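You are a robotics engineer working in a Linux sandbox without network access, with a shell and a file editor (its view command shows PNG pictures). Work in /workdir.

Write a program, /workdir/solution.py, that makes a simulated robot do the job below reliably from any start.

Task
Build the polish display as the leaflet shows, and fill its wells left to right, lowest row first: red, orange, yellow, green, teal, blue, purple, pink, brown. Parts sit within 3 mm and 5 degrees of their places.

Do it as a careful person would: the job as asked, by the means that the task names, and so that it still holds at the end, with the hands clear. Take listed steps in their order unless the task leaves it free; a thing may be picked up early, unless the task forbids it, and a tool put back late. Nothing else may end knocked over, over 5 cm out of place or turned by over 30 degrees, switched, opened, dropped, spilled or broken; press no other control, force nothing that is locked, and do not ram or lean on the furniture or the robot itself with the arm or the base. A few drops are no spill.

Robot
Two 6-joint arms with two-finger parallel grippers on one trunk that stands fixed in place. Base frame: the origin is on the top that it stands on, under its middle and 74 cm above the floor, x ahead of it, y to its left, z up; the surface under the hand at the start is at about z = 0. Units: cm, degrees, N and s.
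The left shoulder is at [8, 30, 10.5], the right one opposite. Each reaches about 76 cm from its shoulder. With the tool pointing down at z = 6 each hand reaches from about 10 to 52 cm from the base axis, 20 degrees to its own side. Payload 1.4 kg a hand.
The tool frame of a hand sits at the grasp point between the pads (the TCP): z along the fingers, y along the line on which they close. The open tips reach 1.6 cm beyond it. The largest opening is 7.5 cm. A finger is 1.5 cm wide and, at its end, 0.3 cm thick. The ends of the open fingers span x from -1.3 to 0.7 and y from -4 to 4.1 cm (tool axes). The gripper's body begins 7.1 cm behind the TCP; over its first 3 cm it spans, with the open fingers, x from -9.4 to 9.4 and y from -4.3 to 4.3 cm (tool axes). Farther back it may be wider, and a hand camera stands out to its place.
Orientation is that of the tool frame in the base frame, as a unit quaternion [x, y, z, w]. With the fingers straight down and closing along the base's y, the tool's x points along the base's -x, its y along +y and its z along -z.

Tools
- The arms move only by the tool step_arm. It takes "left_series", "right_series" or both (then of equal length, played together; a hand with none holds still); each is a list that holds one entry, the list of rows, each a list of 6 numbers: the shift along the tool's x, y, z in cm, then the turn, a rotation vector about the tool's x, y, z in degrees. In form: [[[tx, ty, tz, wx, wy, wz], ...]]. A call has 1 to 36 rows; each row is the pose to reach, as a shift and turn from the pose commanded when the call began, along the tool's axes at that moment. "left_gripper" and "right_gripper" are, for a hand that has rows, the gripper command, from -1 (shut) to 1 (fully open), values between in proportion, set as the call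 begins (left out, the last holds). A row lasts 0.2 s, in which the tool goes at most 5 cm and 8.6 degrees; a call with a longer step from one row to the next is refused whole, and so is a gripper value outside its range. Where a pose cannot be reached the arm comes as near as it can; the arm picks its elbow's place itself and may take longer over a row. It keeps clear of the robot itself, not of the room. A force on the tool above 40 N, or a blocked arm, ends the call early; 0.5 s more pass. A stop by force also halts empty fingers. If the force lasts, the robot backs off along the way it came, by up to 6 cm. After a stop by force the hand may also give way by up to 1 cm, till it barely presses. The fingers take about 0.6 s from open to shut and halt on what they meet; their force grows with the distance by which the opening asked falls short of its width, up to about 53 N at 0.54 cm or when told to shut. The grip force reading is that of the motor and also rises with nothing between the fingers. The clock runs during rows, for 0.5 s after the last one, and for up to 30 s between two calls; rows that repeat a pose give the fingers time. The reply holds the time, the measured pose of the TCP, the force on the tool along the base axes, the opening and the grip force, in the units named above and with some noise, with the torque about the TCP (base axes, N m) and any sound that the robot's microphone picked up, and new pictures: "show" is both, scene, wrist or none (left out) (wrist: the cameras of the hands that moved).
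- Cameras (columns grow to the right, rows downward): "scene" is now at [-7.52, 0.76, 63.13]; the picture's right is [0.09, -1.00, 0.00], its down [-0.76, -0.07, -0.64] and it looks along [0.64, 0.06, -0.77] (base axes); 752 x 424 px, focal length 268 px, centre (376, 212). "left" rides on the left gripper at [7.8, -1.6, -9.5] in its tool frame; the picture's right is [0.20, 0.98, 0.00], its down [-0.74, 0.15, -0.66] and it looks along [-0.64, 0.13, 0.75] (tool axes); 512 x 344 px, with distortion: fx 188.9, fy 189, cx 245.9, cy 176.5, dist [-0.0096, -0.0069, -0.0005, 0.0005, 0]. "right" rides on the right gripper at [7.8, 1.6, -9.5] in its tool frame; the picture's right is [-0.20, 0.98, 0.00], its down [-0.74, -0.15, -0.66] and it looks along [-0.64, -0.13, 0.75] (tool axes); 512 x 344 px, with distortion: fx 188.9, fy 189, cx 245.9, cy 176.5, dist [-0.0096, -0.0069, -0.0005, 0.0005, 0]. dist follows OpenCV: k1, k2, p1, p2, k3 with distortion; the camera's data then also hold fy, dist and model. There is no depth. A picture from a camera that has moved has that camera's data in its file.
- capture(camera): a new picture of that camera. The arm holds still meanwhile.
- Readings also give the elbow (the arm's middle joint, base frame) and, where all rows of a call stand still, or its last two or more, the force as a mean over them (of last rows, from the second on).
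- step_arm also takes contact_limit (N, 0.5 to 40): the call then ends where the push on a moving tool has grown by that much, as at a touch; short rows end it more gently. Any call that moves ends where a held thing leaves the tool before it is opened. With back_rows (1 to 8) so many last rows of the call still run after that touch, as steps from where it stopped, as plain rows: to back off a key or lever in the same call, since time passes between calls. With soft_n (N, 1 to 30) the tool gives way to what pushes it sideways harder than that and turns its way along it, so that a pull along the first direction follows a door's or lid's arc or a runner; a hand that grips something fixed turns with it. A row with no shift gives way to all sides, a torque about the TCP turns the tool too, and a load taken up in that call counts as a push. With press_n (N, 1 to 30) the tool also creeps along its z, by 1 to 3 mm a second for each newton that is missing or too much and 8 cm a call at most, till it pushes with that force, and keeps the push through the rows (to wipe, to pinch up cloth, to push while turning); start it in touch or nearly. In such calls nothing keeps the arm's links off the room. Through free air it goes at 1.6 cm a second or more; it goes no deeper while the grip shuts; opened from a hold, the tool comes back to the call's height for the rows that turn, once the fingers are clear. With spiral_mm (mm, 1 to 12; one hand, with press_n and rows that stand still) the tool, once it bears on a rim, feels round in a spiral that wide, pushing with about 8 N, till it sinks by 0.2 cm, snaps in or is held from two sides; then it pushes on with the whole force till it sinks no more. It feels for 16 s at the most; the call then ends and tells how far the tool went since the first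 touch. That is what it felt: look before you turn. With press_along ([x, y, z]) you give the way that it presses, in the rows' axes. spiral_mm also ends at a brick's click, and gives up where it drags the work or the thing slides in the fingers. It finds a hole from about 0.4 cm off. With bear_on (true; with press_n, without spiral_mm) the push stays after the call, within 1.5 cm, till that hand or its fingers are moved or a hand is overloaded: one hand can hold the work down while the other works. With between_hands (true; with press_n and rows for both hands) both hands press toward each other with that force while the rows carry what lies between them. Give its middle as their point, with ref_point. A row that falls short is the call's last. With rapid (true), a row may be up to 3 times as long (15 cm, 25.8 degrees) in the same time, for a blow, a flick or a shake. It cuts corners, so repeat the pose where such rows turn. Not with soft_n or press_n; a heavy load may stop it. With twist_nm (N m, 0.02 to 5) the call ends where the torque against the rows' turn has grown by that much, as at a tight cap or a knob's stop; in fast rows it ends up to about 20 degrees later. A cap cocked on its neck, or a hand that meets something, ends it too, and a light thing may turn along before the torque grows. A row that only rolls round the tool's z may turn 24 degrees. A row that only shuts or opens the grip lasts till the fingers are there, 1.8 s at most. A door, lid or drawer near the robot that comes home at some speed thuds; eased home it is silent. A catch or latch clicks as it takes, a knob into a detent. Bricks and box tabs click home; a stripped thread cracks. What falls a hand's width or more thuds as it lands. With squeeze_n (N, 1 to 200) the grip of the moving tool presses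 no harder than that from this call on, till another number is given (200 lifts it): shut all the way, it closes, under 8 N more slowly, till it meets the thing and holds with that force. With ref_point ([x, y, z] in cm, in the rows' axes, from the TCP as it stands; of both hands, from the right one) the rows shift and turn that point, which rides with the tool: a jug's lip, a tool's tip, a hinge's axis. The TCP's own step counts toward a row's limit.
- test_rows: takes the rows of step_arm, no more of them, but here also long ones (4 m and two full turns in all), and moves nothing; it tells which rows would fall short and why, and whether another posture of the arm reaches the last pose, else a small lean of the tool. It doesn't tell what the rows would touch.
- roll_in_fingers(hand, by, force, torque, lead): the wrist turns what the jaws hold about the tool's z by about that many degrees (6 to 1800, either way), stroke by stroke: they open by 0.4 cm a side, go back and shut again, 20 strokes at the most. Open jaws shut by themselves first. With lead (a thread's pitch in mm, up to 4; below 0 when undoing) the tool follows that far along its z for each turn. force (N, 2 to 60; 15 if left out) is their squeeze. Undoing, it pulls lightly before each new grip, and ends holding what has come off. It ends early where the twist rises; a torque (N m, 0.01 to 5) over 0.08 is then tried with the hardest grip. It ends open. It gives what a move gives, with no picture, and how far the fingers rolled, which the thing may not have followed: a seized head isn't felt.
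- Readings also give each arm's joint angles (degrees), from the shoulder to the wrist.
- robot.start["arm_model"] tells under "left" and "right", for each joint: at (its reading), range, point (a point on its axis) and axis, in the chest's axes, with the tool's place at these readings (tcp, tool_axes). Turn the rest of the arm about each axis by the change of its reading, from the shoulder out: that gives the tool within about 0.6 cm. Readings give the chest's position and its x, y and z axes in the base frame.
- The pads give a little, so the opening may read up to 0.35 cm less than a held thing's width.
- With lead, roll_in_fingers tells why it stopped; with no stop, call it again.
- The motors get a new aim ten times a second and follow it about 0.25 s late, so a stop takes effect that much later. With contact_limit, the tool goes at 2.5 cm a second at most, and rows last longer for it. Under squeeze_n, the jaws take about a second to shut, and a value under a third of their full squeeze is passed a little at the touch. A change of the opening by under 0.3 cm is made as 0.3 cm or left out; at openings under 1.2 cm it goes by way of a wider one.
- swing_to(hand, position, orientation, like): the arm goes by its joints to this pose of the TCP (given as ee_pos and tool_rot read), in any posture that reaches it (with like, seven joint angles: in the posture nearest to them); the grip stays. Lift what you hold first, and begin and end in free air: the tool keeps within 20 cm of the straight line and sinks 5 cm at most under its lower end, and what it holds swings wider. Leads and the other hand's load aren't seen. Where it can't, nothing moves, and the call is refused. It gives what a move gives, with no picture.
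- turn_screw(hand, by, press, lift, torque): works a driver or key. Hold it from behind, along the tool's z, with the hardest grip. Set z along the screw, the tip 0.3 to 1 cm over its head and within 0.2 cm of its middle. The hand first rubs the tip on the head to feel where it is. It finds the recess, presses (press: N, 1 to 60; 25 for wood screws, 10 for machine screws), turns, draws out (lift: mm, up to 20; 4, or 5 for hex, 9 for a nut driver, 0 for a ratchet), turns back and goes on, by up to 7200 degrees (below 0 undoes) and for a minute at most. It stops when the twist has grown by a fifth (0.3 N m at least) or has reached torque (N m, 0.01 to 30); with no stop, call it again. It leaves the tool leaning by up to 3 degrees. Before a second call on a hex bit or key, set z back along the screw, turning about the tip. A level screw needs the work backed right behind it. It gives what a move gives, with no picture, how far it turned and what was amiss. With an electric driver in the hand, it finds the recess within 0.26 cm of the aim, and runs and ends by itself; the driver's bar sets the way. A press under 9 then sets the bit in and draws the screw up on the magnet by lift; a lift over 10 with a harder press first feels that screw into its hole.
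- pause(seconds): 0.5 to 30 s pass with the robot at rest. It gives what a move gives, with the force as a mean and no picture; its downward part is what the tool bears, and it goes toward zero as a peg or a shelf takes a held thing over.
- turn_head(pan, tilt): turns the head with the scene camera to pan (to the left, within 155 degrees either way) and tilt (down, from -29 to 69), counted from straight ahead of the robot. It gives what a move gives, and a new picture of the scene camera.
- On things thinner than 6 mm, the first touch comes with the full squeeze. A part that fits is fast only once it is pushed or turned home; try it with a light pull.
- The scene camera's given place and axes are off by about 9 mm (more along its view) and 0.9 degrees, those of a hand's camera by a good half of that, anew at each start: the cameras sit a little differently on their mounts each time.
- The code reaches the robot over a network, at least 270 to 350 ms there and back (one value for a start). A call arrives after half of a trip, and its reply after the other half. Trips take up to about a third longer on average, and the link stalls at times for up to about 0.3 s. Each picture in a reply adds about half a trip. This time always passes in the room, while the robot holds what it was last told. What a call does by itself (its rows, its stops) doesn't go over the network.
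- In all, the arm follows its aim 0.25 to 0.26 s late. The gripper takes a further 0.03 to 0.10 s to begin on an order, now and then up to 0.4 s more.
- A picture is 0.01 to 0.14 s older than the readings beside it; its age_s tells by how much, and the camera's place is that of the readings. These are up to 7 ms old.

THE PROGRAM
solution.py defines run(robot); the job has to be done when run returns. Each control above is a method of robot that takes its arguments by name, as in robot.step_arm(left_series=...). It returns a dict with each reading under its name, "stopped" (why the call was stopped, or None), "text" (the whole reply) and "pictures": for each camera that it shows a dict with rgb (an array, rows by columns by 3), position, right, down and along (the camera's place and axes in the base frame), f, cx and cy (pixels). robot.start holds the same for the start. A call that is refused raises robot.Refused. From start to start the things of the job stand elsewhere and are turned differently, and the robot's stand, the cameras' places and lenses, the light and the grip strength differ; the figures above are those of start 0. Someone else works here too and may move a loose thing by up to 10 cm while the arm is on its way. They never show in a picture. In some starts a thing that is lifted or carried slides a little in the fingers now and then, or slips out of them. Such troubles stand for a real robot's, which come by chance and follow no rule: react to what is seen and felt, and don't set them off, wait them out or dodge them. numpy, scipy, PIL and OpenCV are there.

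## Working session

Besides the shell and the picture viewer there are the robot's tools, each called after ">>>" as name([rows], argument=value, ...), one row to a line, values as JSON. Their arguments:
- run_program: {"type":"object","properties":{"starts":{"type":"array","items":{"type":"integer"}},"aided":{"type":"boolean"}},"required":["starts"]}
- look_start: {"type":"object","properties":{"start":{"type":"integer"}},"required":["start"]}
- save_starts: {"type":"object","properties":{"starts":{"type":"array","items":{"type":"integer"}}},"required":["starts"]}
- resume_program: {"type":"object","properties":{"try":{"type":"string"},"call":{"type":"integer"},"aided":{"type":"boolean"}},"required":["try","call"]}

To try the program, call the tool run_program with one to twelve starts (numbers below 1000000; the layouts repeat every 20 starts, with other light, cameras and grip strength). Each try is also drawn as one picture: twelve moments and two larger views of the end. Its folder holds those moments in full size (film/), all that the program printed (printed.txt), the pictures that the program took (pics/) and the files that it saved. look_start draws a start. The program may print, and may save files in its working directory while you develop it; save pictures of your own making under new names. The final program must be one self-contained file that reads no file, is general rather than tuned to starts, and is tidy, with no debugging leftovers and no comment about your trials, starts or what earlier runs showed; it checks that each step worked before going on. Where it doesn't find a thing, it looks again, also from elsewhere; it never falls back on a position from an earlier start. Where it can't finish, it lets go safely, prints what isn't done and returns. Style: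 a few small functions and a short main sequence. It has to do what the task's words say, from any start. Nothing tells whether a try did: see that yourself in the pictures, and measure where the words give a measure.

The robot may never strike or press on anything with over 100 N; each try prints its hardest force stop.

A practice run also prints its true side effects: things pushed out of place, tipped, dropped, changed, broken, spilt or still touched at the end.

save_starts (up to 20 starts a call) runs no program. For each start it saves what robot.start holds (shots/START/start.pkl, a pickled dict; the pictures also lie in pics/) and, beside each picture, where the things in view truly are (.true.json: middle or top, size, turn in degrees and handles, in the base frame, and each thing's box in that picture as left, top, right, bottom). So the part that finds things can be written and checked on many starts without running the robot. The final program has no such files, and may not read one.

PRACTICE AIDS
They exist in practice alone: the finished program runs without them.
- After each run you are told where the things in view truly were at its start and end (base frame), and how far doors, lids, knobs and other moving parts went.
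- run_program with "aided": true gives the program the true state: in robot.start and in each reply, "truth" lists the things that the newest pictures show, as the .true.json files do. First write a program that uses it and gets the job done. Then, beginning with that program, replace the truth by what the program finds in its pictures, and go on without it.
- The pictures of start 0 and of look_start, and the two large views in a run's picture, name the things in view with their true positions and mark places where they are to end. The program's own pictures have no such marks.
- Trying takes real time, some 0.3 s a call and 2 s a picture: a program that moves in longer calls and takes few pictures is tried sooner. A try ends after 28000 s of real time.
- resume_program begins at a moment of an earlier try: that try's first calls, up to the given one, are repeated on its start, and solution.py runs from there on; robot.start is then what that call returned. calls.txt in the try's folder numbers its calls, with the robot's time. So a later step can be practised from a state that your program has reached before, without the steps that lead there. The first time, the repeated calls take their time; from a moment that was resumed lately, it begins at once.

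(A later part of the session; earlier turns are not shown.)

View /workdir/pics/a.png

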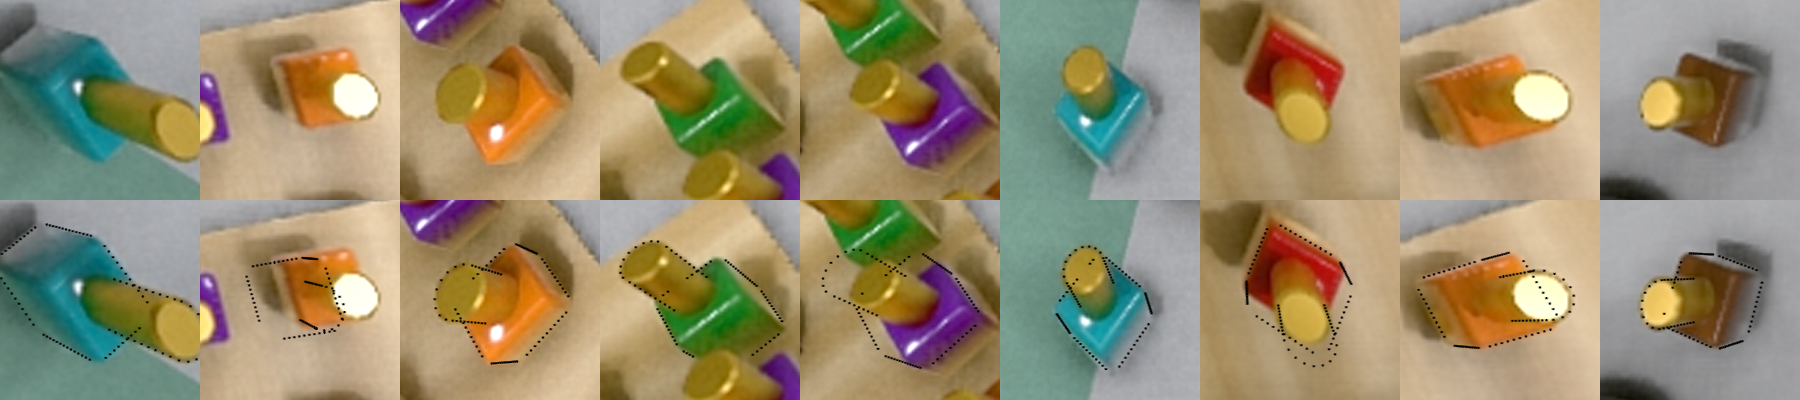

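```bash
cd /workdir && wc -l dev/src/* && cat dev/src/10_poses.py dev/src/20_shapes.py dev/src/25_kinds.py
```

```text
  125 dev/src/10_poses.py
  150 dev/src/20_shapes.py
   92 dev/src/25_kinds.py
  193 dev/src/30_vision.py
  186 dev/src/40_world.py
  178 dev/src/50_robot.py
  160 dev/src/60_plan.py
  104 dev/src/65_grips.py
  155 dev/src/70_skills.py
  164 dev/src/80_search.py
   34 dev/src/90_main.py
 1541 total
"""Builds the polish display and fills its wells.

Every part is followed in the pictures by its edges, in one Kalman filter that also learns where the
arms and cameras truly are. Grips, views and paths are planned against that model of the table.
Lengths are in cm. A part's frame lies at the middle of its underside, with x to the back, y to the
left and z up as it sits in the finished display.
"""
import itertools

import cv2
import numpy as np
from scipy.optimize import linear_sum_assignment
from scipy.spatial import ConvexHull
from scipy.spatial.transform import Rotation

inv, norm = np.linalg.inv, np.linalg.norm
X, Y, Z = np.eye(3)
DEG = np.pi / 180
RANDOM = np.random.default_rng(0)


# ---------------------------------------------------------------- poses

def pose(rotation, position):
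    T = np.eye(4)
    T[:3, :3], T[:3, 3] = rotation, position
    return T


def shift(x=0., y=0., z=0.):
    """The pose of a shift; arrays give an array of poses."""
    T = np.zeros(np.broadcast(x, y, z).shape + (4, 4)) + np.eye(4)
    T[..., 0, 3], T[..., 1, 3], T[..., 2, 3] = x, y, z
    return T


def turn(axis, degrees):
    """The turn about a unit axis; an array of angles gives an array of poses."""
    a = np.asarray(degrees, float)[..., None, None] * DEG
    K = np.zeros((4, 4))
    K[:3, :3] = np.cross(np.eye(3), axis)
    return np.eye(4) + np.sin(a) * K + (1 - np.cos(a)) * (K @ K)


def about(point, T):
    """The motion T, with its turn taken about the point."""
    return shift(*point) @ T @ shift(*-np.asarray(point, float))


def to_pose(step):
    """The pose of a step: a shift and a rotation vector in radians."""
    return pose(cv2.Rodrigues(np.array(step[3:], float))[0], step[:3])


def to_step(T):
    return np.r_[T[:3, 3], Rotation.from_matrix(T[:3, :3]).as_rotvec()]


def adjoint(T):
    R = T[:3, :3]
    return np.block([[R, np.cross(T[:3, 3], R.T).T], [np.zeros((3, 3)), R]])


def apply(T, points):
    return np.asarray(points, float) @ np.swapaxes(T[..., :3, :3], -1, -2) + (T[..., None, :3, 3] if T.ndim > 2 else T[:3, 3])


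def unit(v):
    return v / (norm(v, axis=-1, keepdims=True) + 1e-12)


def gap(A, B):
    """How far apart two poses are, in cm and in degrees."""
    step = to_step(inv(A) @ B)
    return norm(step[:3]), norm(step[3:]) / DEG


def between(A, B, cm=1., degrees=3.):
    """Poses on the straight way from A to B, without A, in steps no longer than given."""
    step = to_step(inv(A) @ B)
    n = int(max(norm(step[:3]) / cm, norm(step[3:]) / DEG / degrees)) + 1
    return [A @ to_pose(step * i / n) for i in range(1, n + 1)]


def spread(cm, degrees):
    """Six standard deviations of a pose, each given once or for x, y and z."""
    return np.r_[np.ones(3) * cm, np.ones(3) * degrees * DEG]


# ---------------------------------------------------------------- the arms' build

DOWN = turn(Y, 180)
UPPER_ARM, FOREARM, WRIST = 26.4, 25.23, 7.39
LINKS = (shift(6, 0, 10.5), shift(x=2), shift(z=UPPER_ARM), shift(x=FOREARM), shift(z=-WRIST), shift())
AXES = (Z, Y, Y, Y, X, Z)
TOOL = DOWN @ shift(4.4, 0, 16.64)
JOINT_LOW = np.array([-130, -80, -78, -164.2, -88, -118])
JOINT_HIGH = np.array([130, 118, 71.2, 11.7, 88, 118])
SHOULDER_Y = 30.


def chain(joints, side):
    """The frames of the six links and of the tool; side is 1 for the left arm and -1 for the right."""
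    frames = [shift(y=side * SHOULDER_Y)]
    for i, (link, axis) in enumerate(zip(LINKS, AXES)):
        frames.append(frames[-1] @ link @ turn(axis, joints[..., i]))
    return frames[1:] + [frames[-1] @ TOOL]


def solve_joints(tool, side):
    """The joint angles of a tool pose or an array of them; NaN where it is out of reach."""
    wrist = tool @ inv(TOOL)
    x, y, z = np.moveaxis(wrist[..., :3, 3] - (6, side * SHOULDER_Y, 10.5), -1, 0)
    heading = np.arctan2(y, x)
    M = turn(Z, -heading / DEG) @ wrist
    lean = np.arctan2(M[..., 0, 2], M[..., 2, 2])
    x, z = np.hypot(x, y) - 2 + WRIST * np.sin(lean), z + WRIST * np.cos(lean)
    with np.errstate(invalid='ignore'):
        bend = np.arccos((x * x + z * z - UPPER_ARM ** 2 - FOREARM ** 2) / (2 * UPPER_ARM * FOREARM))
    shoulder = np.arctan2(x, z) - np.arctan2(FOREARM * np.sin(bend), UPPER_ARM + FOREARM * np.cos(bend))
    elbow = bend - np.pi / 2
    return np.stack([heading, shoulder, elbow, lean - shoulder - elbow, -np.arcsin(np.clip(M[..., 1, 2], -1, 1)),
                     np.arctan2(M[..., 1, 0], M[..., 1, 1])], -1) / DEG


# ---------------------------------------------------------------- shapes

def box(x, y, z):
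    """A box from its three ranges; a single number is a size about zero."""
    return np.array([(-r / 2, r / 2) if np.isscalar(r) else r for r in (x, y, z)], float)


def corners(b):
    return np.array(list(itertools.product(*b)))


def planes(points):
    """The six faces of a box or wedge with these corners, as rows (normal, offset)."""
    return np.unique(ConvexHull(points).equations.round(4), axis=0)


def spaced(low, high, step):
    return np.linspace(low, high, max(2, int(np.ceil((high - low) / step)) + 1))


def skin(boxes, step=.8):
    """Points all over the faces of boxes."""
    grids = [np.stack(np.meshgrid(*(spaced(*r, step) for r in b), indexing='ij'), -1).reshape(-1, 3) for b in boxes]
    return np.vstack([g[((g == b[:, 0]) | (g == b[:, 1])).any(1)] for g, b in zip(grids, boxes)])


def edge(a, b, face1, face2, radius=0., tone=0, rim=0, step=.3):
    """Points along an edge, as rows: place, direction, the normals of its two faces, its rounding, the index of
    the tone that it bounds, and whether it is a rim (seen on face 1, which is lighter than what lies toward face 2)
    or shows only as an outline."""
    a, b = np.array(a, float), np.array(b, float)
    n = max(2, round(norm(b - a) / step))
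    places = a + (b - a) * ((np.arange(n)[:, None] + 1) / (n + 1))
    return np.c_[places, np.tile(np.r_[unit(b - a), face1, face2, radius, tone, rim], (n, 1))]


def outline(boxes, radius=0., step=.3):
    """The outer edges of boxes that touch each other."""
    rows = []
    for b in boxes:
        for k, s, t in itertools.product(range(3), (0, 1), (0, 1)):
            i, j = (k + 1) % 3, (k + 2) % 3
            ends = np.zeros((2, 3))
            ends[:, k] = b[k] + (radius, -radius)
            ends[:, i], ends[:, j] = b[i, s] - (2 * s - 1) * radius, b[j, t] - (2 * t - 1) * radius
            e = edge(*ends, np.eye(3)[i] * (2 * s - 1), np.eye(3)[j] * (2 * t - 1), radius, step=step)
            touching = sum(((e[:, :3] > o[:, 0] - .1) & (e[:, :3] < o[:, 1] + .1)).all(1) for o in boxes)
            rows.append(e[touching == 1])
    return np.vstack(rows)


def rim(x, y, length, width, z, hole, inset=0., step=.3):
    """The edges of a rectangle on a light top: the top's own border, or that of a darker hole in it."""
    rows = []
    for out, reach, along, half in ((X, length / 2, Y, width / 2), (Y, width / 2, X, length / 2)):
        for s in (-1, 1):
            middle, run = (x, y, z) + s * reach * out, (half - inset) * along
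            rows.append(edge(middle - run, middle + run, Z, -s * out if hole else s * out, rim=1, step=step))
    return np.vstack(rows)


def cylinder(radius, low, high, tone):
    """The outline of an upright cylinder and of its top."""
    rows = [edge((0, 0, low), (0, 0, high), a, b, radius, tone) for a, b in ((X, Y), (Y, -X), (-X, -Y), (-Y, X))]
    for out in turn(Z, np.arange(0, 360, 20))[:, :3, 0]:
        rows.append([np.r_[radius * out + high * Z, np.cross(Z, out), Z, out, 0, tone, 0]])
    return np.vstack(rows)


class Shape:
    def __init__(self, boxes, edges):
        self.boxes, self.edges = np.array(boxes), np.vstack(edges)
        self.planes = np.array([planes(corners(b)) for b in boxes])
        self.balls = np.pad(skin(boxes), ((0, 0), (0, 1)))
        self.bounds = np.c_[self.boxes[..., 0].min(0), self.boxes[..., 1].max(0)]
        self.middle = self.bounds.mean(1)


SLOT_Y, SLOT_FLOOR, FOOT_TOP, TRAY_TOP = 8.8, .5, 1.8, .8
WELL_FLOOR, SHELF_TOP, BOTTLE_SHOULDER = .4, 1.6, 3.2
WELL_Y = (5.2, 0., -5.2)
# The steps of a panel from front to back: their ends and height, and the middle, length and top of the tab on each.
STEPS = ((-9.2, -7.4, 2.1, -8.4, .8, 3.4), (-7.4, -2.4, 3.5, -4.9, 2., 4.8), (-2.4, 2.6, 7., .1, 2., 8.3),
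         (2.6, 7.6, 10.5, 5.1, 2., 11.8), (7.6, 9.2, 18.8, 8.4, .8, 20.1))
PANEL_BOXES = [b for front, back, height, x, length, top in STEPS for b in (
    box((front, back), .8, (0, height)), box((x - length / 2, x + length / 2), .8, (height, top)))]
BOTTLE_BODY, BOTTLE_CAP = box(2.6, 2.6, (0, BOTTLE_SHOULDER)), box(1.4, 1.4, (BOTTLE_SHOULDER, 6.4))
POLE, RACK = box((-9, 2.5), 7, (0, 70)), box(21, 5.6, (-1, 1.8))
WALLS = box((35, 99), 300, 200), box(300, (57, 99), 200)  # behind and to the left of the foot's middle

FOOT = Shape([box(20, 22, (0, FOOT_TOP))],
             [rim(0, 0, 20, 22, FOOT_TOP, False, .6, .8), edge((-9.24, -4.5, FOOT_TOP), (-9.24, 4.5, FOOT_TOP), Z, -X, rim=1, step=.6)]
             + [rim(0, y, 18.44, .84, FOOT_TOP, True, step=.4) for y in (-SLOT_Y, SLOT_Y)])
LEAFLET = Shape([box(30, 43, (-.4, 0))], [rim(0, 0, 30, 43, 0, False, .6, 1.)])
PANEL = Shape(PANEL_BOXES, [outline(PANEL_BOXES)])
SHELF = Shape([box(4.2, 20.6, (0, SHELF_TOP))],
              [rim(0, 0, 4.2, 20.6, SHELF_TOP, False, .3, .5)] + [rim(0, y, 2.68, 2.68, SHELF_TOP, True, step=.4) for y in WELL_Y]
              + [rim(0, y, 2.06, .86, SHELF_TOP, True) for y in (-SLOT_Y, SLOT_Y)])
RAIL = Shape([box(1.6, 20.6, (0, 1.8))], [outline([box(1.6, 20.6, (0, 1.8))], .08)])
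HEADER = Shape([box(1.6, 20.6, (0, 3.6))], [outline([box(1.6, 20.6, (0, 3.6))], .08)])
BOTTLE = Shape([BOTTLE_BODY, BOTTLE_CAP], [outline([BOTTLE_BODY], .2, .2), cylinder(.7, BOTTLE_SHOULDER + .3, 6.4, 1)])

# The finger on the tool's +y side, with its inner face at y = 0: its sections from tip to root, each as z, the
# far and the near x, and the inner and the outer y; and the line that its camera sees around it.
FINGER_SECTIONS = np.array([(1.55, -.6, .6, 0, .27), (-1.2, -3.3, .6, 0, .75), (-5, -8, .7, .3, 2.4), (-7.1, -9.4, .7, .3, 2.4)])
FINGER_LINE = np.array([(-3.27, .1, -1.5), (-.6, 0, 1.55), (.6, 0, 1.52), (.6, .27, 1.52), (.6, .75, -1.17), (.6, 2, -4.2)])
FULL_OPENING = 7.5


def finger_edges(opening):
    """The outline of both fingers, in the form that seen_edges() gives."""
    inward = ((1, 1, -1), (0, 1, -1), -Z, -Y, -Y)
    rows = np.vstack([edge(a, b, way, (0, 0, 0), step=.2)[:, :10] for a, b, way in zip(FINGER_LINE, FINGER_LINE[1:], inward)])
    rows[:, 1] += opening / 2
    return np.vstack([rows, rows * np.r_[np.tile((1, -1, 1), 3), 1]])


class Body:
    """A moving part of the robot: solids that hide and block, and balls (middle, radius) that may bump."""

    def __init__(self, solids, balls):
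        self.planes, self.balls = np.array([planes(points) for points in solids]), np.array(balls, float)


def finger(side):
    def section(z, far, near, inner, outer, step):
        return [(x, side * y, z, 0) for x in spaced(far, near, step) for y in spaced(inner, outer, step)]
    pairs = list(zip(FINGER_SECTIONS, FINGER_SECTIONS[1:]))
    return Body([np.array(section(*a, 99) + section(*b, 99))[:, :3] for a, b in pairs],
                [ball for a, b in pairs for cut in np.linspace(a, b, 4) for ball in section(*cut, .8 if a[0] > 0 else 1.3)])


def rods(*specs):
    """A body of rods, each given by its two ends and its radius."""
    return Body([corners(np.c_[np.minimum(a, b) - r, np.maximum(a, b) + r]) for a, b, r in specs],
                [(*p, r) for a, b, r in specs for p in np.linspace(a, b, int(1.5 * norm(np.subtract(b, a)) / r) + 1)])


FINGERS = {1: finger(1), -1: finger(-1)}
PALM_BOX = box((-9.4, .7), 9.4, (-10, -6.1))
PALM = Body([corners(PALM_BOX)], np.pad(skin([PALM_BOX], 1.3), ((0, 0), (0, 1)), constant_values=.4))
CAMERA_MOUNT = {s: pose(Rotation.from_matrix([(.2025 * s, -.7391, -.6424), (.9793, .1525 * s, .1333 * s), (0, -.656, .7547)]).as_matrix(),
                        (7.78, -1.615 * s, -9.5)) for s in (1, -1)}
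CAMERA_BODY = {s: rods(((8.7, -1.8 * s, -10.5), (8.7, -1.8 * s, -10.5), 2.1), ((0, -s, -11.7), (7, -s, -11.7), 1.2)) for s in (1, -1)}
CAMERA_SOLIDS = (7, 8)  # their places among all solids of an arm
# The links, by the index of their frame in chain().
LINK_BODIES = {0: rods(((0, 0, -7), (0, 0, 0), 5.5)), 1: rods(((0, 0, 2), (0, 0, UPPER_ARM), 4.5)), 2: rods(((0, 0, .7), (FOREARM, 0, .7), 4.2)),
               3: rods(((4, 0, -WRIST), (7, 0, -WRIST), 3.6)), 5: rods(((0, 0, 1), (0, 0, -5), 3.2))}


# ---------------------------------------------------------------- how each kind of part is held and put in

# The tool's pose in the part, the width between the pads, whether the pads lie on flat faces, and the cost of
# the grip for carrying the part and for putting it in.
GRIP = np.dtype([('pose', float, (4, 4)), ('width', float), ('flat', bool), ('carrying', float), ('inserting', float)])
PAD = np.array([(x, 0, z) for z in np.arange(-1.1, 1.5, .25) for x in np.arange(z - 2.05, .6, .25)])


def hand_bodies(tool, opening, side):
    """The parts of a hand with their poses."""
    return [(FINGERS[s], tool @ shift(y=s * opening / 2)) for s in (1, -1)] + [(PALM, tool), (CAMERA_BODY[side], tool)]


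def pinches(boxes, axis, width, spots, depths, flat=True):
    """Grips from all round a closing axis, with the finger tips some depth beyond a spot (x, y, z, cost of inserting)."""
    across = pose(Rotation.align_vectors([axis], [Y])[0].as_matrix(), 0)
    rows = []
    for spot, depth, roll, angle in itertools.product(spots, depths, (0, 180), range(0, 360, 15)):
        T = shift(*spot[:3]) @ across @ turn(Y, angle) @ turn(Z, roll) @ shift(z=depth - 1.55)
        pad = apply(T, PAD)
        area = .0625 * np.any([((pad > b[:, 0]) & (pad < b[:, 1])).all(1) for b in boxes], axis=0).sum()
        if area > 1.3:
            weakness = 3 / area + (0 if flat else .5)
            rows.append((T, width, flat, weakness + .05 * norm(spot[:2]), weakness + spot[3] + 3 * (1 + T[2, 2])))
    return np.array(rows, GRIP)


def keyed(lead, keys):
    """A way through keys: the rows that it takes, a shift, and turns about x, y and z at the leading point."""
    keys = np.array(keys, float)
    values = np.vstack([keys[:1, 1:]] + [np.linspace(a[1:], b[1:], int(b[0]) + 1)[1:] for a, b in zip(keys, keys[1:])])
    x, y, z, about_x, about_y, about_z = values.T
    return shift(x, y, z) @ about(lead, turn(Z, about_z) @ turn(X, about_x) @ turn(Y, about_y))


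def panel_ways():
    """A rear corner dips into the slot and is pushed to its side and its end; then the panel is righted."""
    return [keyed((9.2, -.4 * s, 0), [
        (0, -.5, .35 * s, 2.7, 7 * s, 4, 0), (4, -.5, .35 * s, .9, 7 * s, 4, 0), (8, -.5, -s, .7, 7 * s, 4, 0), (5, -.5, 0, .2, 0, 4, 0),
        (4, .6, 0, .2, 0, 4, 0), (6, .5, 0, -.2, 0, -.5, 0), (3, 0, 0, -.4, 0, 0, 0)]) for s in (1, -1)]


def plate_ways(tab, inset, tilt, end):
    """Tilted, the plate lands on the tabs' front edges and is swept sideways till they catch; it is pushed back
    against them, with a waggle that brings both ends home, and levelled."""
    return [keyed((-tab / 2, 0, 0), [
        (0, -inset, 0, 2.8, 0, -tilt, 0), (4, -inset, 0, 1.05, 0, -tilt, 0), (3, -inset, .6, 1, 0, -tilt, 0), (5, -inset, -.6, .9, 0, -tilt, 0),
        (4, -inset, .4, .8, 0, -tilt, 0), (2, -inset, 0, .8, 0, -tilt, 0), (4, .5, 0, .7, 0, -tilt, .7), (3, .5, 0, .6, 0, -tilt, -.7),
        (5, .4, 0, .4, 0, -2, 0), (3, 0, 0, end, 0, -1.5, 0)])]


def bottle_ways():
    """Tilted, a corner dips into the well and is pushed into the well's corner; then the bottle is righted."""
    return [keyed((1.3 * a, 1.3 * b, 0), [
        (0, -.35 * a, -.35 * b, 2.7, -7 * b, 7 * a, 0), (4, -.35 * a, -.35 * b, .8, -7 * b, 7 * a, 0), (5, .4 * a, .6 * b, .6, -7 * b, 7 * a, 0),
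        (6, .4 * a, .6 * b, .4, 0, 0, 0), (3, 0, 0, .1, 0, 0, 0), (2, 0, 0, -.2, 0, 0, 0)]) for a in (1, -1) for b in (1, -1)]


class Kind:
    """A kind of part: the turns that leave it the same, the ways it can lie, its grips, its ways into a seat, and the
    room that the hand needs there."""

    def __init__(self, shape, turns, rests, grips=(), ways=(), room=.1):
        self.shape, self.room, self.loose = shape, room, bool(grips)
        self.ways = np.array([way @ turn(Z, 360 * k / turns) for way in ways for k in range(turns)])
        self.span = 360 / turns
        self.rests = [shift(z=-apply(T, shape.balls[:, :3])[:, 2].min()) @ T @ shift(*-shape.middle * (1, 1, 0)) for T in rests]
        self.grips = np.concatenate(grips) if grips else None


def bar_grips(shape, depths):
    (_, width), _, (_, height) = shape.bounds
    spots = [(0, y, height / 2, cost) for y, cost in ((0, 0), (2.6, 1), (-2.6, 1), (6.5, np.inf), (-6.5, np.inf))]
    return [pinches(shape.boxes, X, 2 * width, spots, depths), pinches(shape.boxes, Z, height, spots, (.25, .55))]


UPRIGHT = np.eye(4)
ROLLED = [UPRIGHT, turn(Y, 90), turn(Y, -90), turn(Y, 180)]
LEAFLETS = Kind(LEAFLET, 1, [turn(Y, -60)])
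FEET = Kind(FOOT, 1, [UPRIGHT])
PANELS = Kind(PANEL, 1, [UPRIGHT, turn(X, 90), turn(X, -90)],
              [pinches(PANEL_BOXES, Y, .8, [(3.6, 0, 6.3, 0), (5, 0, 7.5, .5), (-4.5, 0, 1.8, np.inf), (8.4, 0, 14, np.inf)], (1.55,)),
               pinches(PANEL_BOXES, X, 1.6, [(8.4, 0, 12.8, np.inf), (8.4, 0, 14.5, np.inf)], (.25, .55))], panel_ways())
SHELVES = Kind(SHELF, 2, ROLLED, bar_grips(SHELF, (.25, .45)), plate_ways(2, .5, 8, -.2))
RAILS = Kind(RAIL, 2, ROLLED, bar_grips(RAIL, (.25, .5)), plate_ways(.8, .3, 14, .3), -.45)
HEADERS = Kind(HEADER, 1, ROLLED, bar_grips(HEADER, (.25, 1.)), plate_ways(.8, .3, 14, -.1))
BOTTLES = Kind(BOTTLE, 4, [UPRIGHT, turn(Y, 90)],
               [pinches([BOTTLE_BODY], axis, 2.6, [(0, 0, 2.3, 0), (0, 0, 1.4, .5)], (.4, .9)) for axis in (X, Y)]
               + [pinches([BOTTLE_CAP], axis, 1.4, [(0, 0, 4.9, 1.5)], (.8, 1.3), False) for axis in turn(Z, np.arange(0, 180, 22.5))[:, :3, 0]],
               bottle_ways())
```

```bash
cd /workdir && cat dev/src/30_vision.py dev/src/40_world.py
```

```text
# ---------------------------------------------------------------- pictures

# The hues, saturations and values between which a colour fades in and, where four are given, out again.
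STRONG, LIT = (.3, .65), (15, 50)
TONES = {'red': ((-14, -4, 6, 24), (.5, .85), (60, 110)), 'orange': ((10, 22, 28, 35), (.5, .85), (75, 130)),
         'yellow': ((44, 48.5, 55, 70), (.45, .8), (70, 130)), 'green': ((50, 100, 130, 150), STRONG, LIT),
         'teal': ((155, 175, 192, 210), STRONG, LIT), 'blue': ((200, 218, 236, 262), STRONG, LIT),
         'purple': ((245, 268, 290, 330), STRONG, LIT), 'pink': ((-45, -30, -16, 22), (.1, .33), (70, 165)),
         'brown': ((5, 16, 27, 37), STRONG, (15, 40, 95, 130)), 'gold': ((37, 43, 48, 54), (.4, .8), (30, 80)),
         'rose': ((-40, -26, -6, 24), (.15, .4), LIT)}


def ramp(value, middle, width):
    return np.clip((value - middle) / width + .5, 0, 1)


def sample(image, pixels):
    """The image's values at an array of pixels; outside it, those at its border."""
    flat = pixels.reshape(-1, 2).astype(np.float32)
    rows = np.resize(flat, (len(flat) // 1024 + 1, 1024, 2))
    values = cv2.remap(image, rows, None, cv2.INTER_LINEAR, borderMode=cv2.BORDER_REPLICATE).reshape(-1, *image.shape[2:])
    return values[:len(flat)].reshape(pixels.shape[:-1] + image.shape[2:])


class Picture:
    def __init__(self, data, camera, robot):
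        self.camera, self.solids = camera, robot @ camera.pose()
        self.focal, self.centre = np.array([data['f'], data.get('fy', data['f'])]), np.array([data['cx'], data['cy']])
        self.distortion = np.array(data.get('dist', np.zeros(5)), float)
        rgb = data['rgb'].astype(np.float32)
        self.size = np.array(rgb.shape[1::-1])
        plain = rgb[(rgb.min(2) > .72 * rgb.max(2)) & (rgb.min(2) > 60)]
        cast = np.median(plain / plain.mean(1, keepdims=True), 0) if len(plain) > 500 else 1
        self.rgb = (rgb / cast * 200 / np.percentile(rgb.mean(2), 97)).astype(np.float32)
        self.hsv = cv2.cvtColor(self.rgb, cv2.COLOR_RGB2HSV)
        self.cache = {}

    def robot(self):
        """The solids of the arms as they stood for this picture."""
        return self.solids @ inv(self.camera.pose())

    def project(self, points):
        """The pixels of points in the camera's frame."""
        x, y = np.moveaxis(points[..., :2] / np.maximum(points[..., 2:], .5), -1, 0)
        k1, k2, p1, p2, k3 = self.distortion
        r = np.minimum(x * x + y * y, 3.5)
        scale = 1 + r * (k1 + r * (k2 + r * k3))
        bent = x * scale + 2 * p1 * x * y + p2 * (r + 2 * x * x), y * scale + p1 * (r + 2 * y * y) + 2 * p2 * x * y
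        return np.stack(bent, -1) * self.focal + self.centre

    def rays(self, pixels):
        flat = cv2.undistortPoints(((pixels - self.centre) / self.focal).reshape(-1, 1, 2), np.eye(3), self.distortion)
        return np.c_[flat[:, 0], np.ones(len(flat))]

    def contains(self, points, border=3):
        pixels = self.project(points)
        return (pixels > border).all(-1) & (pixels < self.size - 1 - border).all(-1) & (points[..., 2] > 2)

    def tone(self, name):
        """How much each pixel has of a tone, from 0 to about 1."""
        if name not in self.cache:
            hue, saturation, value = np.moveaxis(self.hsv, 2, 0)
            if name == 'white':
                amount = self.rgb.min(2) / 160
            elif name == 'black':
                amount = 1 - self.rgb[..., 1] / 130
            else:
                first = TONES[name][0][0]
                amount = np.prod([np.interp(channel, knots, (0, 1, 1, 0)[:len(knots)])
                                  for channel, knots in zip(((hue - first) % 360 + first, saturation, value), TONES[name])], axis=0)
                # Glossy faces mirror their surroundings and lose their hue, but most stay more vivid than those.
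                vivid = ramp(saturation, .65, .6) * ramp(value, 45, 40) * (name not in ('pink', 'rose'))
                amount = amount + .4 * (1 - amount) * vivid
            self.cache[name] = amount.astype(np.float32)
        return self.cache[name]

    def slopes(self, name, blur):
        """The gradient of a tone, or with no name of the colours, scaled so that a step of 1 gives about 1."""
        if (name, blur) not in self.cache:
            image = cv2.GaussianBlur(self.tone(name) if name else self.rgb / 200, (0, 0), blur)
            self.cache[name, blur] = [cv2.Sobel(image, -1, *d) * np.hypot(blur, .8) * .31 for d in ((1, 0), (0, 1))]
        return self.cache[name, blur]

    def slope(self, name, blur, pixels, normals):
        du, dv = (sample(image, pixels) for image in self.slopes(name, blur))
        return du * normals[..., 0] + dv * normals[..., 1] if name else du * normals[..., :1] + dv * normals[..., 1:]


def hidden(eye, points, solids):
    """Which points lie in or behind convex solids, given by their planes."""
    at_eye = solids[..., :3] @ eye + solids[..., 3]
    rate = (solids[..., :3] @ (points - eye).T).astype(np.float32)
    with np.errstate(divide='ignore', invalid='ignore'):
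        crossing = -at_eye[..., None].astype(np.float32) / rate
    enter = np.where(rate < 0, crossing, 0).max(1)
    leave = np.where(rate >= 0, crossing, 1).min(1)
    return ((np.maximum(enter, 0) < np.minimum(leave, 1))).any(0)


def grown(solids, margin):
    return solids - (0, 0, 0, margin)


def seen_edges(shape, eye):
    """The edge points of a shape that show from the eye: place, direction, way toward more of the tone, tone index."""
    e = shape.edges
    place, along, face1, face2, radius, is_rim = e[:, :3], e[:, 3:6], e[:, 6:9], e[:, 9:12], e[:, 12:13], e[:, 14] > 0
    view = unit(eye - place)
    facing1, facing2 = (face1 * view).sum(1), (face2 * view).sum(1)
    out = unit(np.cross(along, view))
    out *= np.sign((out * (face1 + face2)).sum(1))[:, None]
    out[is_rim] = face2[is_rim]
    place = place + radius * out
    shows = np.where(is_rim, facing1 > .15, facing1 * facing2 < 0) & (np.abs((along * view).sum(1)) < .97)
    shows[shows] = ~hidden(eye, place[shows] + .03 * out[shows], grown(shape.planes, -.05 - .6 * radius.max()))
    return np.c_[place, along, -out, e[:, 13]][shows]


class EdgeFit:
    """Fits the pose of a shape before a camera to one picture, from a guess and its covariance."""

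    def __init__(self, picture, edges, tones, guess, covariance):
        self.picture, self.tones, self.guess, self.covariance = picture, tones, guess, covariance
        pixels = picture.project(apply(guess, edges[:, :3]))
        self.edges = edges[np.unique(np.c_[pixels // 2.5, edges[:, 6:9].round()], axis=0, return_index=True)[1]]

    def lay(self, step):
        """The edges' pixels, their normals and the pixels' derivatives by a further step."""
        T, project, places = self.guess @ to_pose(step), self.picture.project, self.edges[:, :3]
        points = apply(T, places)
        pixels = project(points)
        by_shift = np.stack([(project(points + .01 * d) - pixels) * 100 for d in T[:3, :3].T], -1)
        along, inward = (np.einsum('nij,nj->ni', by_shift, self.edges[:, k:k + 3]) for k in (3, 6))
        normals = unit(along[:, ::-1] * (1, -1))
        normals *= np.sign((normals * inward).sum(1))[:, None]
        return pixels, normals, np.concatenate([by_shift, np.cross(places[:, None], by_shift)], -1)

    def tone_slope(self, blur, pixels, normals):
        slope = np.zeros(pixels.shape[:-1], np.float32)
        for index, tone in enumerate(self.tones):
            these = self.edges[:, 9] == index
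            if these.any():
                slope[these] = self.picture.slope(tone, blur, pixels[these], normals[these, None])
        return slope

    def starts(self):
        """The likeliest few steps, found by drawing from the covariance and closing in."""
        pixels, normals, derivative = self.lay(np.zeros(6))
        root = np.linalg.cholesky(self.covariance + np.eye(6) * 1e-12)
        moves = derivative @ root
        doubt = np.sqrt((moves ** 2).sum((1, 2)).mean())
        if doubt < 1.2:
            return [np.zeros(6)]
        draws = RANDOM.normal(size=(int(min(2500, 150 * doubt)), 6)) * 1.2
        for blur in (3, 2, 1.2)[int(doubt < 5):]:
            slope = self.tone_slope(blur, pixels[:, None] + np.swapaxes(moves @ draws.T, 1, 2), normals)
            best = draws[np.argsort(.3 * (draws ** 2).sum(1) - np.tanh(slope * 5).sum(0))[:25]]
            draws = np.vstack([best, best[RANDOM.integers(25, size=500)] + RANDOM.normal(size=(500, 6)) * min(.5, .8 * blur / doubt)])
        return [root @ draw for draw in best[[0, 2, 8]]]

    def offsets(self, pixels, normals, reach):
        """How far along each normal the picture's edge lies, and how clear it is (0 to 1)."""
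        d = np.arange(-reach - 1, reach + 1.1, .5)
        line = pixels[:, None] + d[:, None] * normals[:, None]
        slope = self.tone_slope(.7, line, normals)
        strength = slope if self.tones[0] in ('white', 'black') else norm(self.picture.slope(None, .7, line, normals[:, None]), axis=-1)
        before, peak, after = strength[:, :-4], strength[:, 2:-2], strength[:, 4:]
        is_peak = (peak >= strength[:, 1:-3]) & (peak > strength[:, 3:-1])
        clear = np.minimum(slope[:, 2:-2], peak * 2) * is_peak
        pick = np.arange(len(pixels)), (clear * np.exp(-.5 * (d[2:-2] / reach) ** 2)).argmax(1)
        fine = .5 * (before - after)[pick] / np.minimum((before - 2 * peak + after)[pick], -1e-6)
        return d[2:-2][pick[1]] + np.clip(fine, -.5, .5), ramp(clear[pick], .11, .14)

    def settle(self, step):
        """From a first step: the share of the edges found, and the fit's information matrix and vector."""
        prior = inv(self.covariance + np.eye(6) * 1e-12)
        for reach in (3.5, 2.5, 2, 1.5):
            pixels, normals, derivative = self.lay(step)
            offset, clear = self.offsets(pixels, normals, reach)
            rows = np.einsum('ni,nij->nj', normals, derivative)
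            target = offset + rows @ step
            for _ in range(3):
                miss = target - rows @ step
                weight = clear / (1 + (miss / (.4 * reach)) ** 2) ** 2 / .6 ** 2
                information, vector = rows.T @ (rows * weight[:, None]), rows.T @ (weight * target)
                step = np.linalg.solve(information + prior, vector)
        found = (clear > .2) & (np.abs(target - rows @ step) < 1)
        return found.mean() - .3 * step @ prior @ step / len(found), information, vector, step

    def best(self):
        return max((self.settle(step) for step in self.starts()), key=lambda fit: fit[0])


# ---------------------------------------------------------------- the estimate of where everything is

class Filter:
    """One Kalman filter over the errors of all frames."""

    def __init__(self):
        self.covariance, self.blocks = np.zeros((0, 0)), []

    def add(self, owner, deviations):
        n, m = len(self.covariance), len(deviations)
        self.covariance = np.pad(self.covariance, (0, m))
        self.covariance[n:, n:] = np.diag(deviations ** 2)
        self.blocks.append((owner, slice(n, n + m)))
        return slice(n, n + m)

    def truncate(self, count):
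        """Forgets all but the first blocks."""
        del self.blocks[count:]
        size = self.blocks[-1][1].stop
        self.covariance = self.covariance[:size, :size]

    def fade(self, block, keep, deviations):
        """Keeps a share of what is known about a block and adds new doubt."""
        keep = np.ones(len(deviations)) * keep
        self.covariance[block] *= keep[:, None]
        self.covariance[:, block] *= keep
        self.covariance[block, block] += np.diag(deviations ** 2)

    def relation(self, frame, base):
        """The pose of a frame in a base, its derivative by the errors, and its covariance."""
        T = frame.pose()
        derivative = adjoint(inv(T)) @ (frame.twists() - base.twists())
        return inv(base.pose()) @ T, derivative, derivative @ self.covariance @ derivative.T

    def correct(self, derivative, information, vector):
        cross = self.covariance @ derivative.T
        gain = cross @ inv(np.eye(6) + information @ derivative @ cross)
        self.covariance -= gain @ information @ cross.T
        self.covariance = (self.covariance + self.covariance.T) / 2
        for owner, block in self.blocks:
            owner.nudge((gain @ vector)[block])

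    def tie(self, frame, base, wanted, covariance):
        """Takes it as measured that a frame has the wanted pose in a base."""
        T, derivative, _ = self.relation(frame, base)
        information = inv(covariance)
        self.correct(derivative, information, information @ to_step(inv(T) @ wanted))


class Known:
    """A frame whose pose in the robot's base frame is not in doubt."""

    def __init__(self, filter):
        self.filter, self.place = filter, np.eye(4)

    def pose(self):
        return self.place

    def twists(self):
        return np.zeros((6, len(self.filter.covariance)))


class Frame:
    """An uncertain pose that rides on a parent."""

    def __init__(self, parent, local, deviations):
        self.filter, self.parent, self.local = parent.filter, parent, local
        self.block = self.filter.add(self, deviations)

    def pose(self):
        return self.parent.pose() @ self.local

    def twists(self):
        twists = self.parent.twists()
        twists[:, self.block] += adjoint(self.pose())
        return twists

    def nudge(self, step):
        self.local = self.local @ to_pose(step)

    def doubt(self, deviations, axes=None):
        """The covariance of deviations along the axes of another pose."""
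        lever = np.eye(6) if axes is None else adjoint(inv(self.pose()) @ axes)
        return lever @ np.diag(deviations ** 2) @ lever.T

    def loosen(self, deviations, axes=None):
        self.filter.covariance[self.block, self.block] += self.doubt(deviations, axes)

    def reset(self, parent, local, deviations):
        self.parent, self.local = parent, local
        self.filter.fade(self.block, 0, deviations)

    def attach(self, parent):
        """Lets the frame ride on another parent from where it is."""
        self.local, derivative, _ = self.filter.relation(self, parent)
        self.parent, covariance = parent, self.filter.covariance
        covariance[self.block] = derivative @ covariance
        covariance[:, self.block] = covariance @ derivative.T


class Thing(Frame):
    """A part. It lies on the ground, rides on the arm that holds it, or sits on its seat on the foot."""

    def __init__(self, ground, name, kind, tones):
        super().__init__(ground, np.eye(4), spread(0, 0))
        self.name, self.kind, self.shape, self.tones = name, kind, kind.shape, tones
        self.found, self.seat, self.misses, self.handled, self.hint = False, None, 0, False, None

    def solids(self):
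        return self.shape.planes @ inv(self.pose())

    def middle(self):
        return apply(self.pose(), self.shape.middle)

    def lowest(self):
        return apply(self.pose(), self.shape.balls[:, :3])[:, 2].min()


class Hand:
    """The true pose of a tool: its reading, with each joint off by an offset, a sag under weight and some play."""
    OFFSET = np.array([.7, .7, .9, 2., 2.2, 2.5])
    SAG = np.array([0, .03, .15, .2, .55, 1.])
    PLAY = np.array([.09, .05, .07, .1, .12, .18])
    MASSES = ((1, (0, 0, 13), 1.2), (2, (13, 0, 0), 1.), (3, (2, 0, -4), .4), (4, (0, 0, 0), .4), (6, (-3, 0, -9), .8))

    def __init__(self, ground, side):
        self.filter, self.side = ground.filter, side
        self.stand = Frame(ground, shift(6, side * SHOULDER_Y), spread(.15, .2))
        self.errors = np.r_[np.zeros(6), self.SAG, np.zeros(6)]
        self.block = self.filter.add(self, np.r_[self.OFFSET, self.SAG * .6, self.PLAY])
        self.joints = None

    def take(self, reading):
        """Takes a new reading of the tool's pose; the play is drawn anew in the joints that have moved."""
        joints = solve_joints(reading, self.side)
        if self.joints is not None:
            keep = np.exp(-np.abs(joints - self.joints) / 2.5)
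            self.errors[12:] *= keep
            self.filter.fade(self.block, np.r_[np.ones(12), keep], np.r_[np.zeros(12), self.PLAY * np.sqrt(1 - keep ** 2)])
        self.reading, self.joints, self.mix = reading, joints, self.mixing(joints)

    def mixing(self, joints):
        """The matrix that turns the errors into degrees at each joint."""
        frames, torques = chain(joints, self.side), np.zeros(6)
        for link, point, mass in self.MASSES:
            place = apply(frames[link], point)
            for j in range(min(link + 1, 6)):
                (x, y, _), axis = place - frames[j][:3, 3], frames[j][:3, :3] @ AXES[j]
                torques[j] += .098 * mass * (x * axis[1] - y * axis[0])
        return np.hstack([np.eye(6), np.diag(torques), np.eye(6)])

    def misplacement(self):
        return self.stand.pose() @ shift(-6, -self.side * SHOULDER_Y)

    def true_joints(self):
        return self.joints + self.mix @ self.errors

    def frames(self, joints=None):
        """The frames of the links and the tool, as they are or at other true joint angles."""
        return self.misplacement() @ np.array(chain(self.true_joints() if joints is None else joints, self.side))

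    def pose(self):
        return self.frames()[6]

    def twists(self):
        frames = self.frames()[:6]
        axes = np.einsum('nij,nj->ni', frames[:, :3, :3], AXES)
        twists = self.stand.twists()
        twists[:, self.block] = np.c_[np.cross(frames[:, :3, 3], axes), axes].T @ self.mix * DEG
        return twists

    def nudge(self, step):
        self.errors += step

    def solve(self, tools):
        """The true joint angles of true poses of the tool."""
        return solve_joints(inv(self.misplacement()) @ tools, self.side)

    def joint_room(self, joints):
        """Degrees left to the nearest joint limit."""
        joints = joints - self.errors[:6]
        return np.nan_to_num(np.minimum(joints - JOINT_LOW, JOINT_HIGH - joints).min(-1), nan=-99)

    def readings_at(self, joints):
        """The poses that the motors read at a series of true joint angles."""
        return chain(np.array([q - self.mixing(q) @ self.errors for q in joints]), self.side)[6]
```

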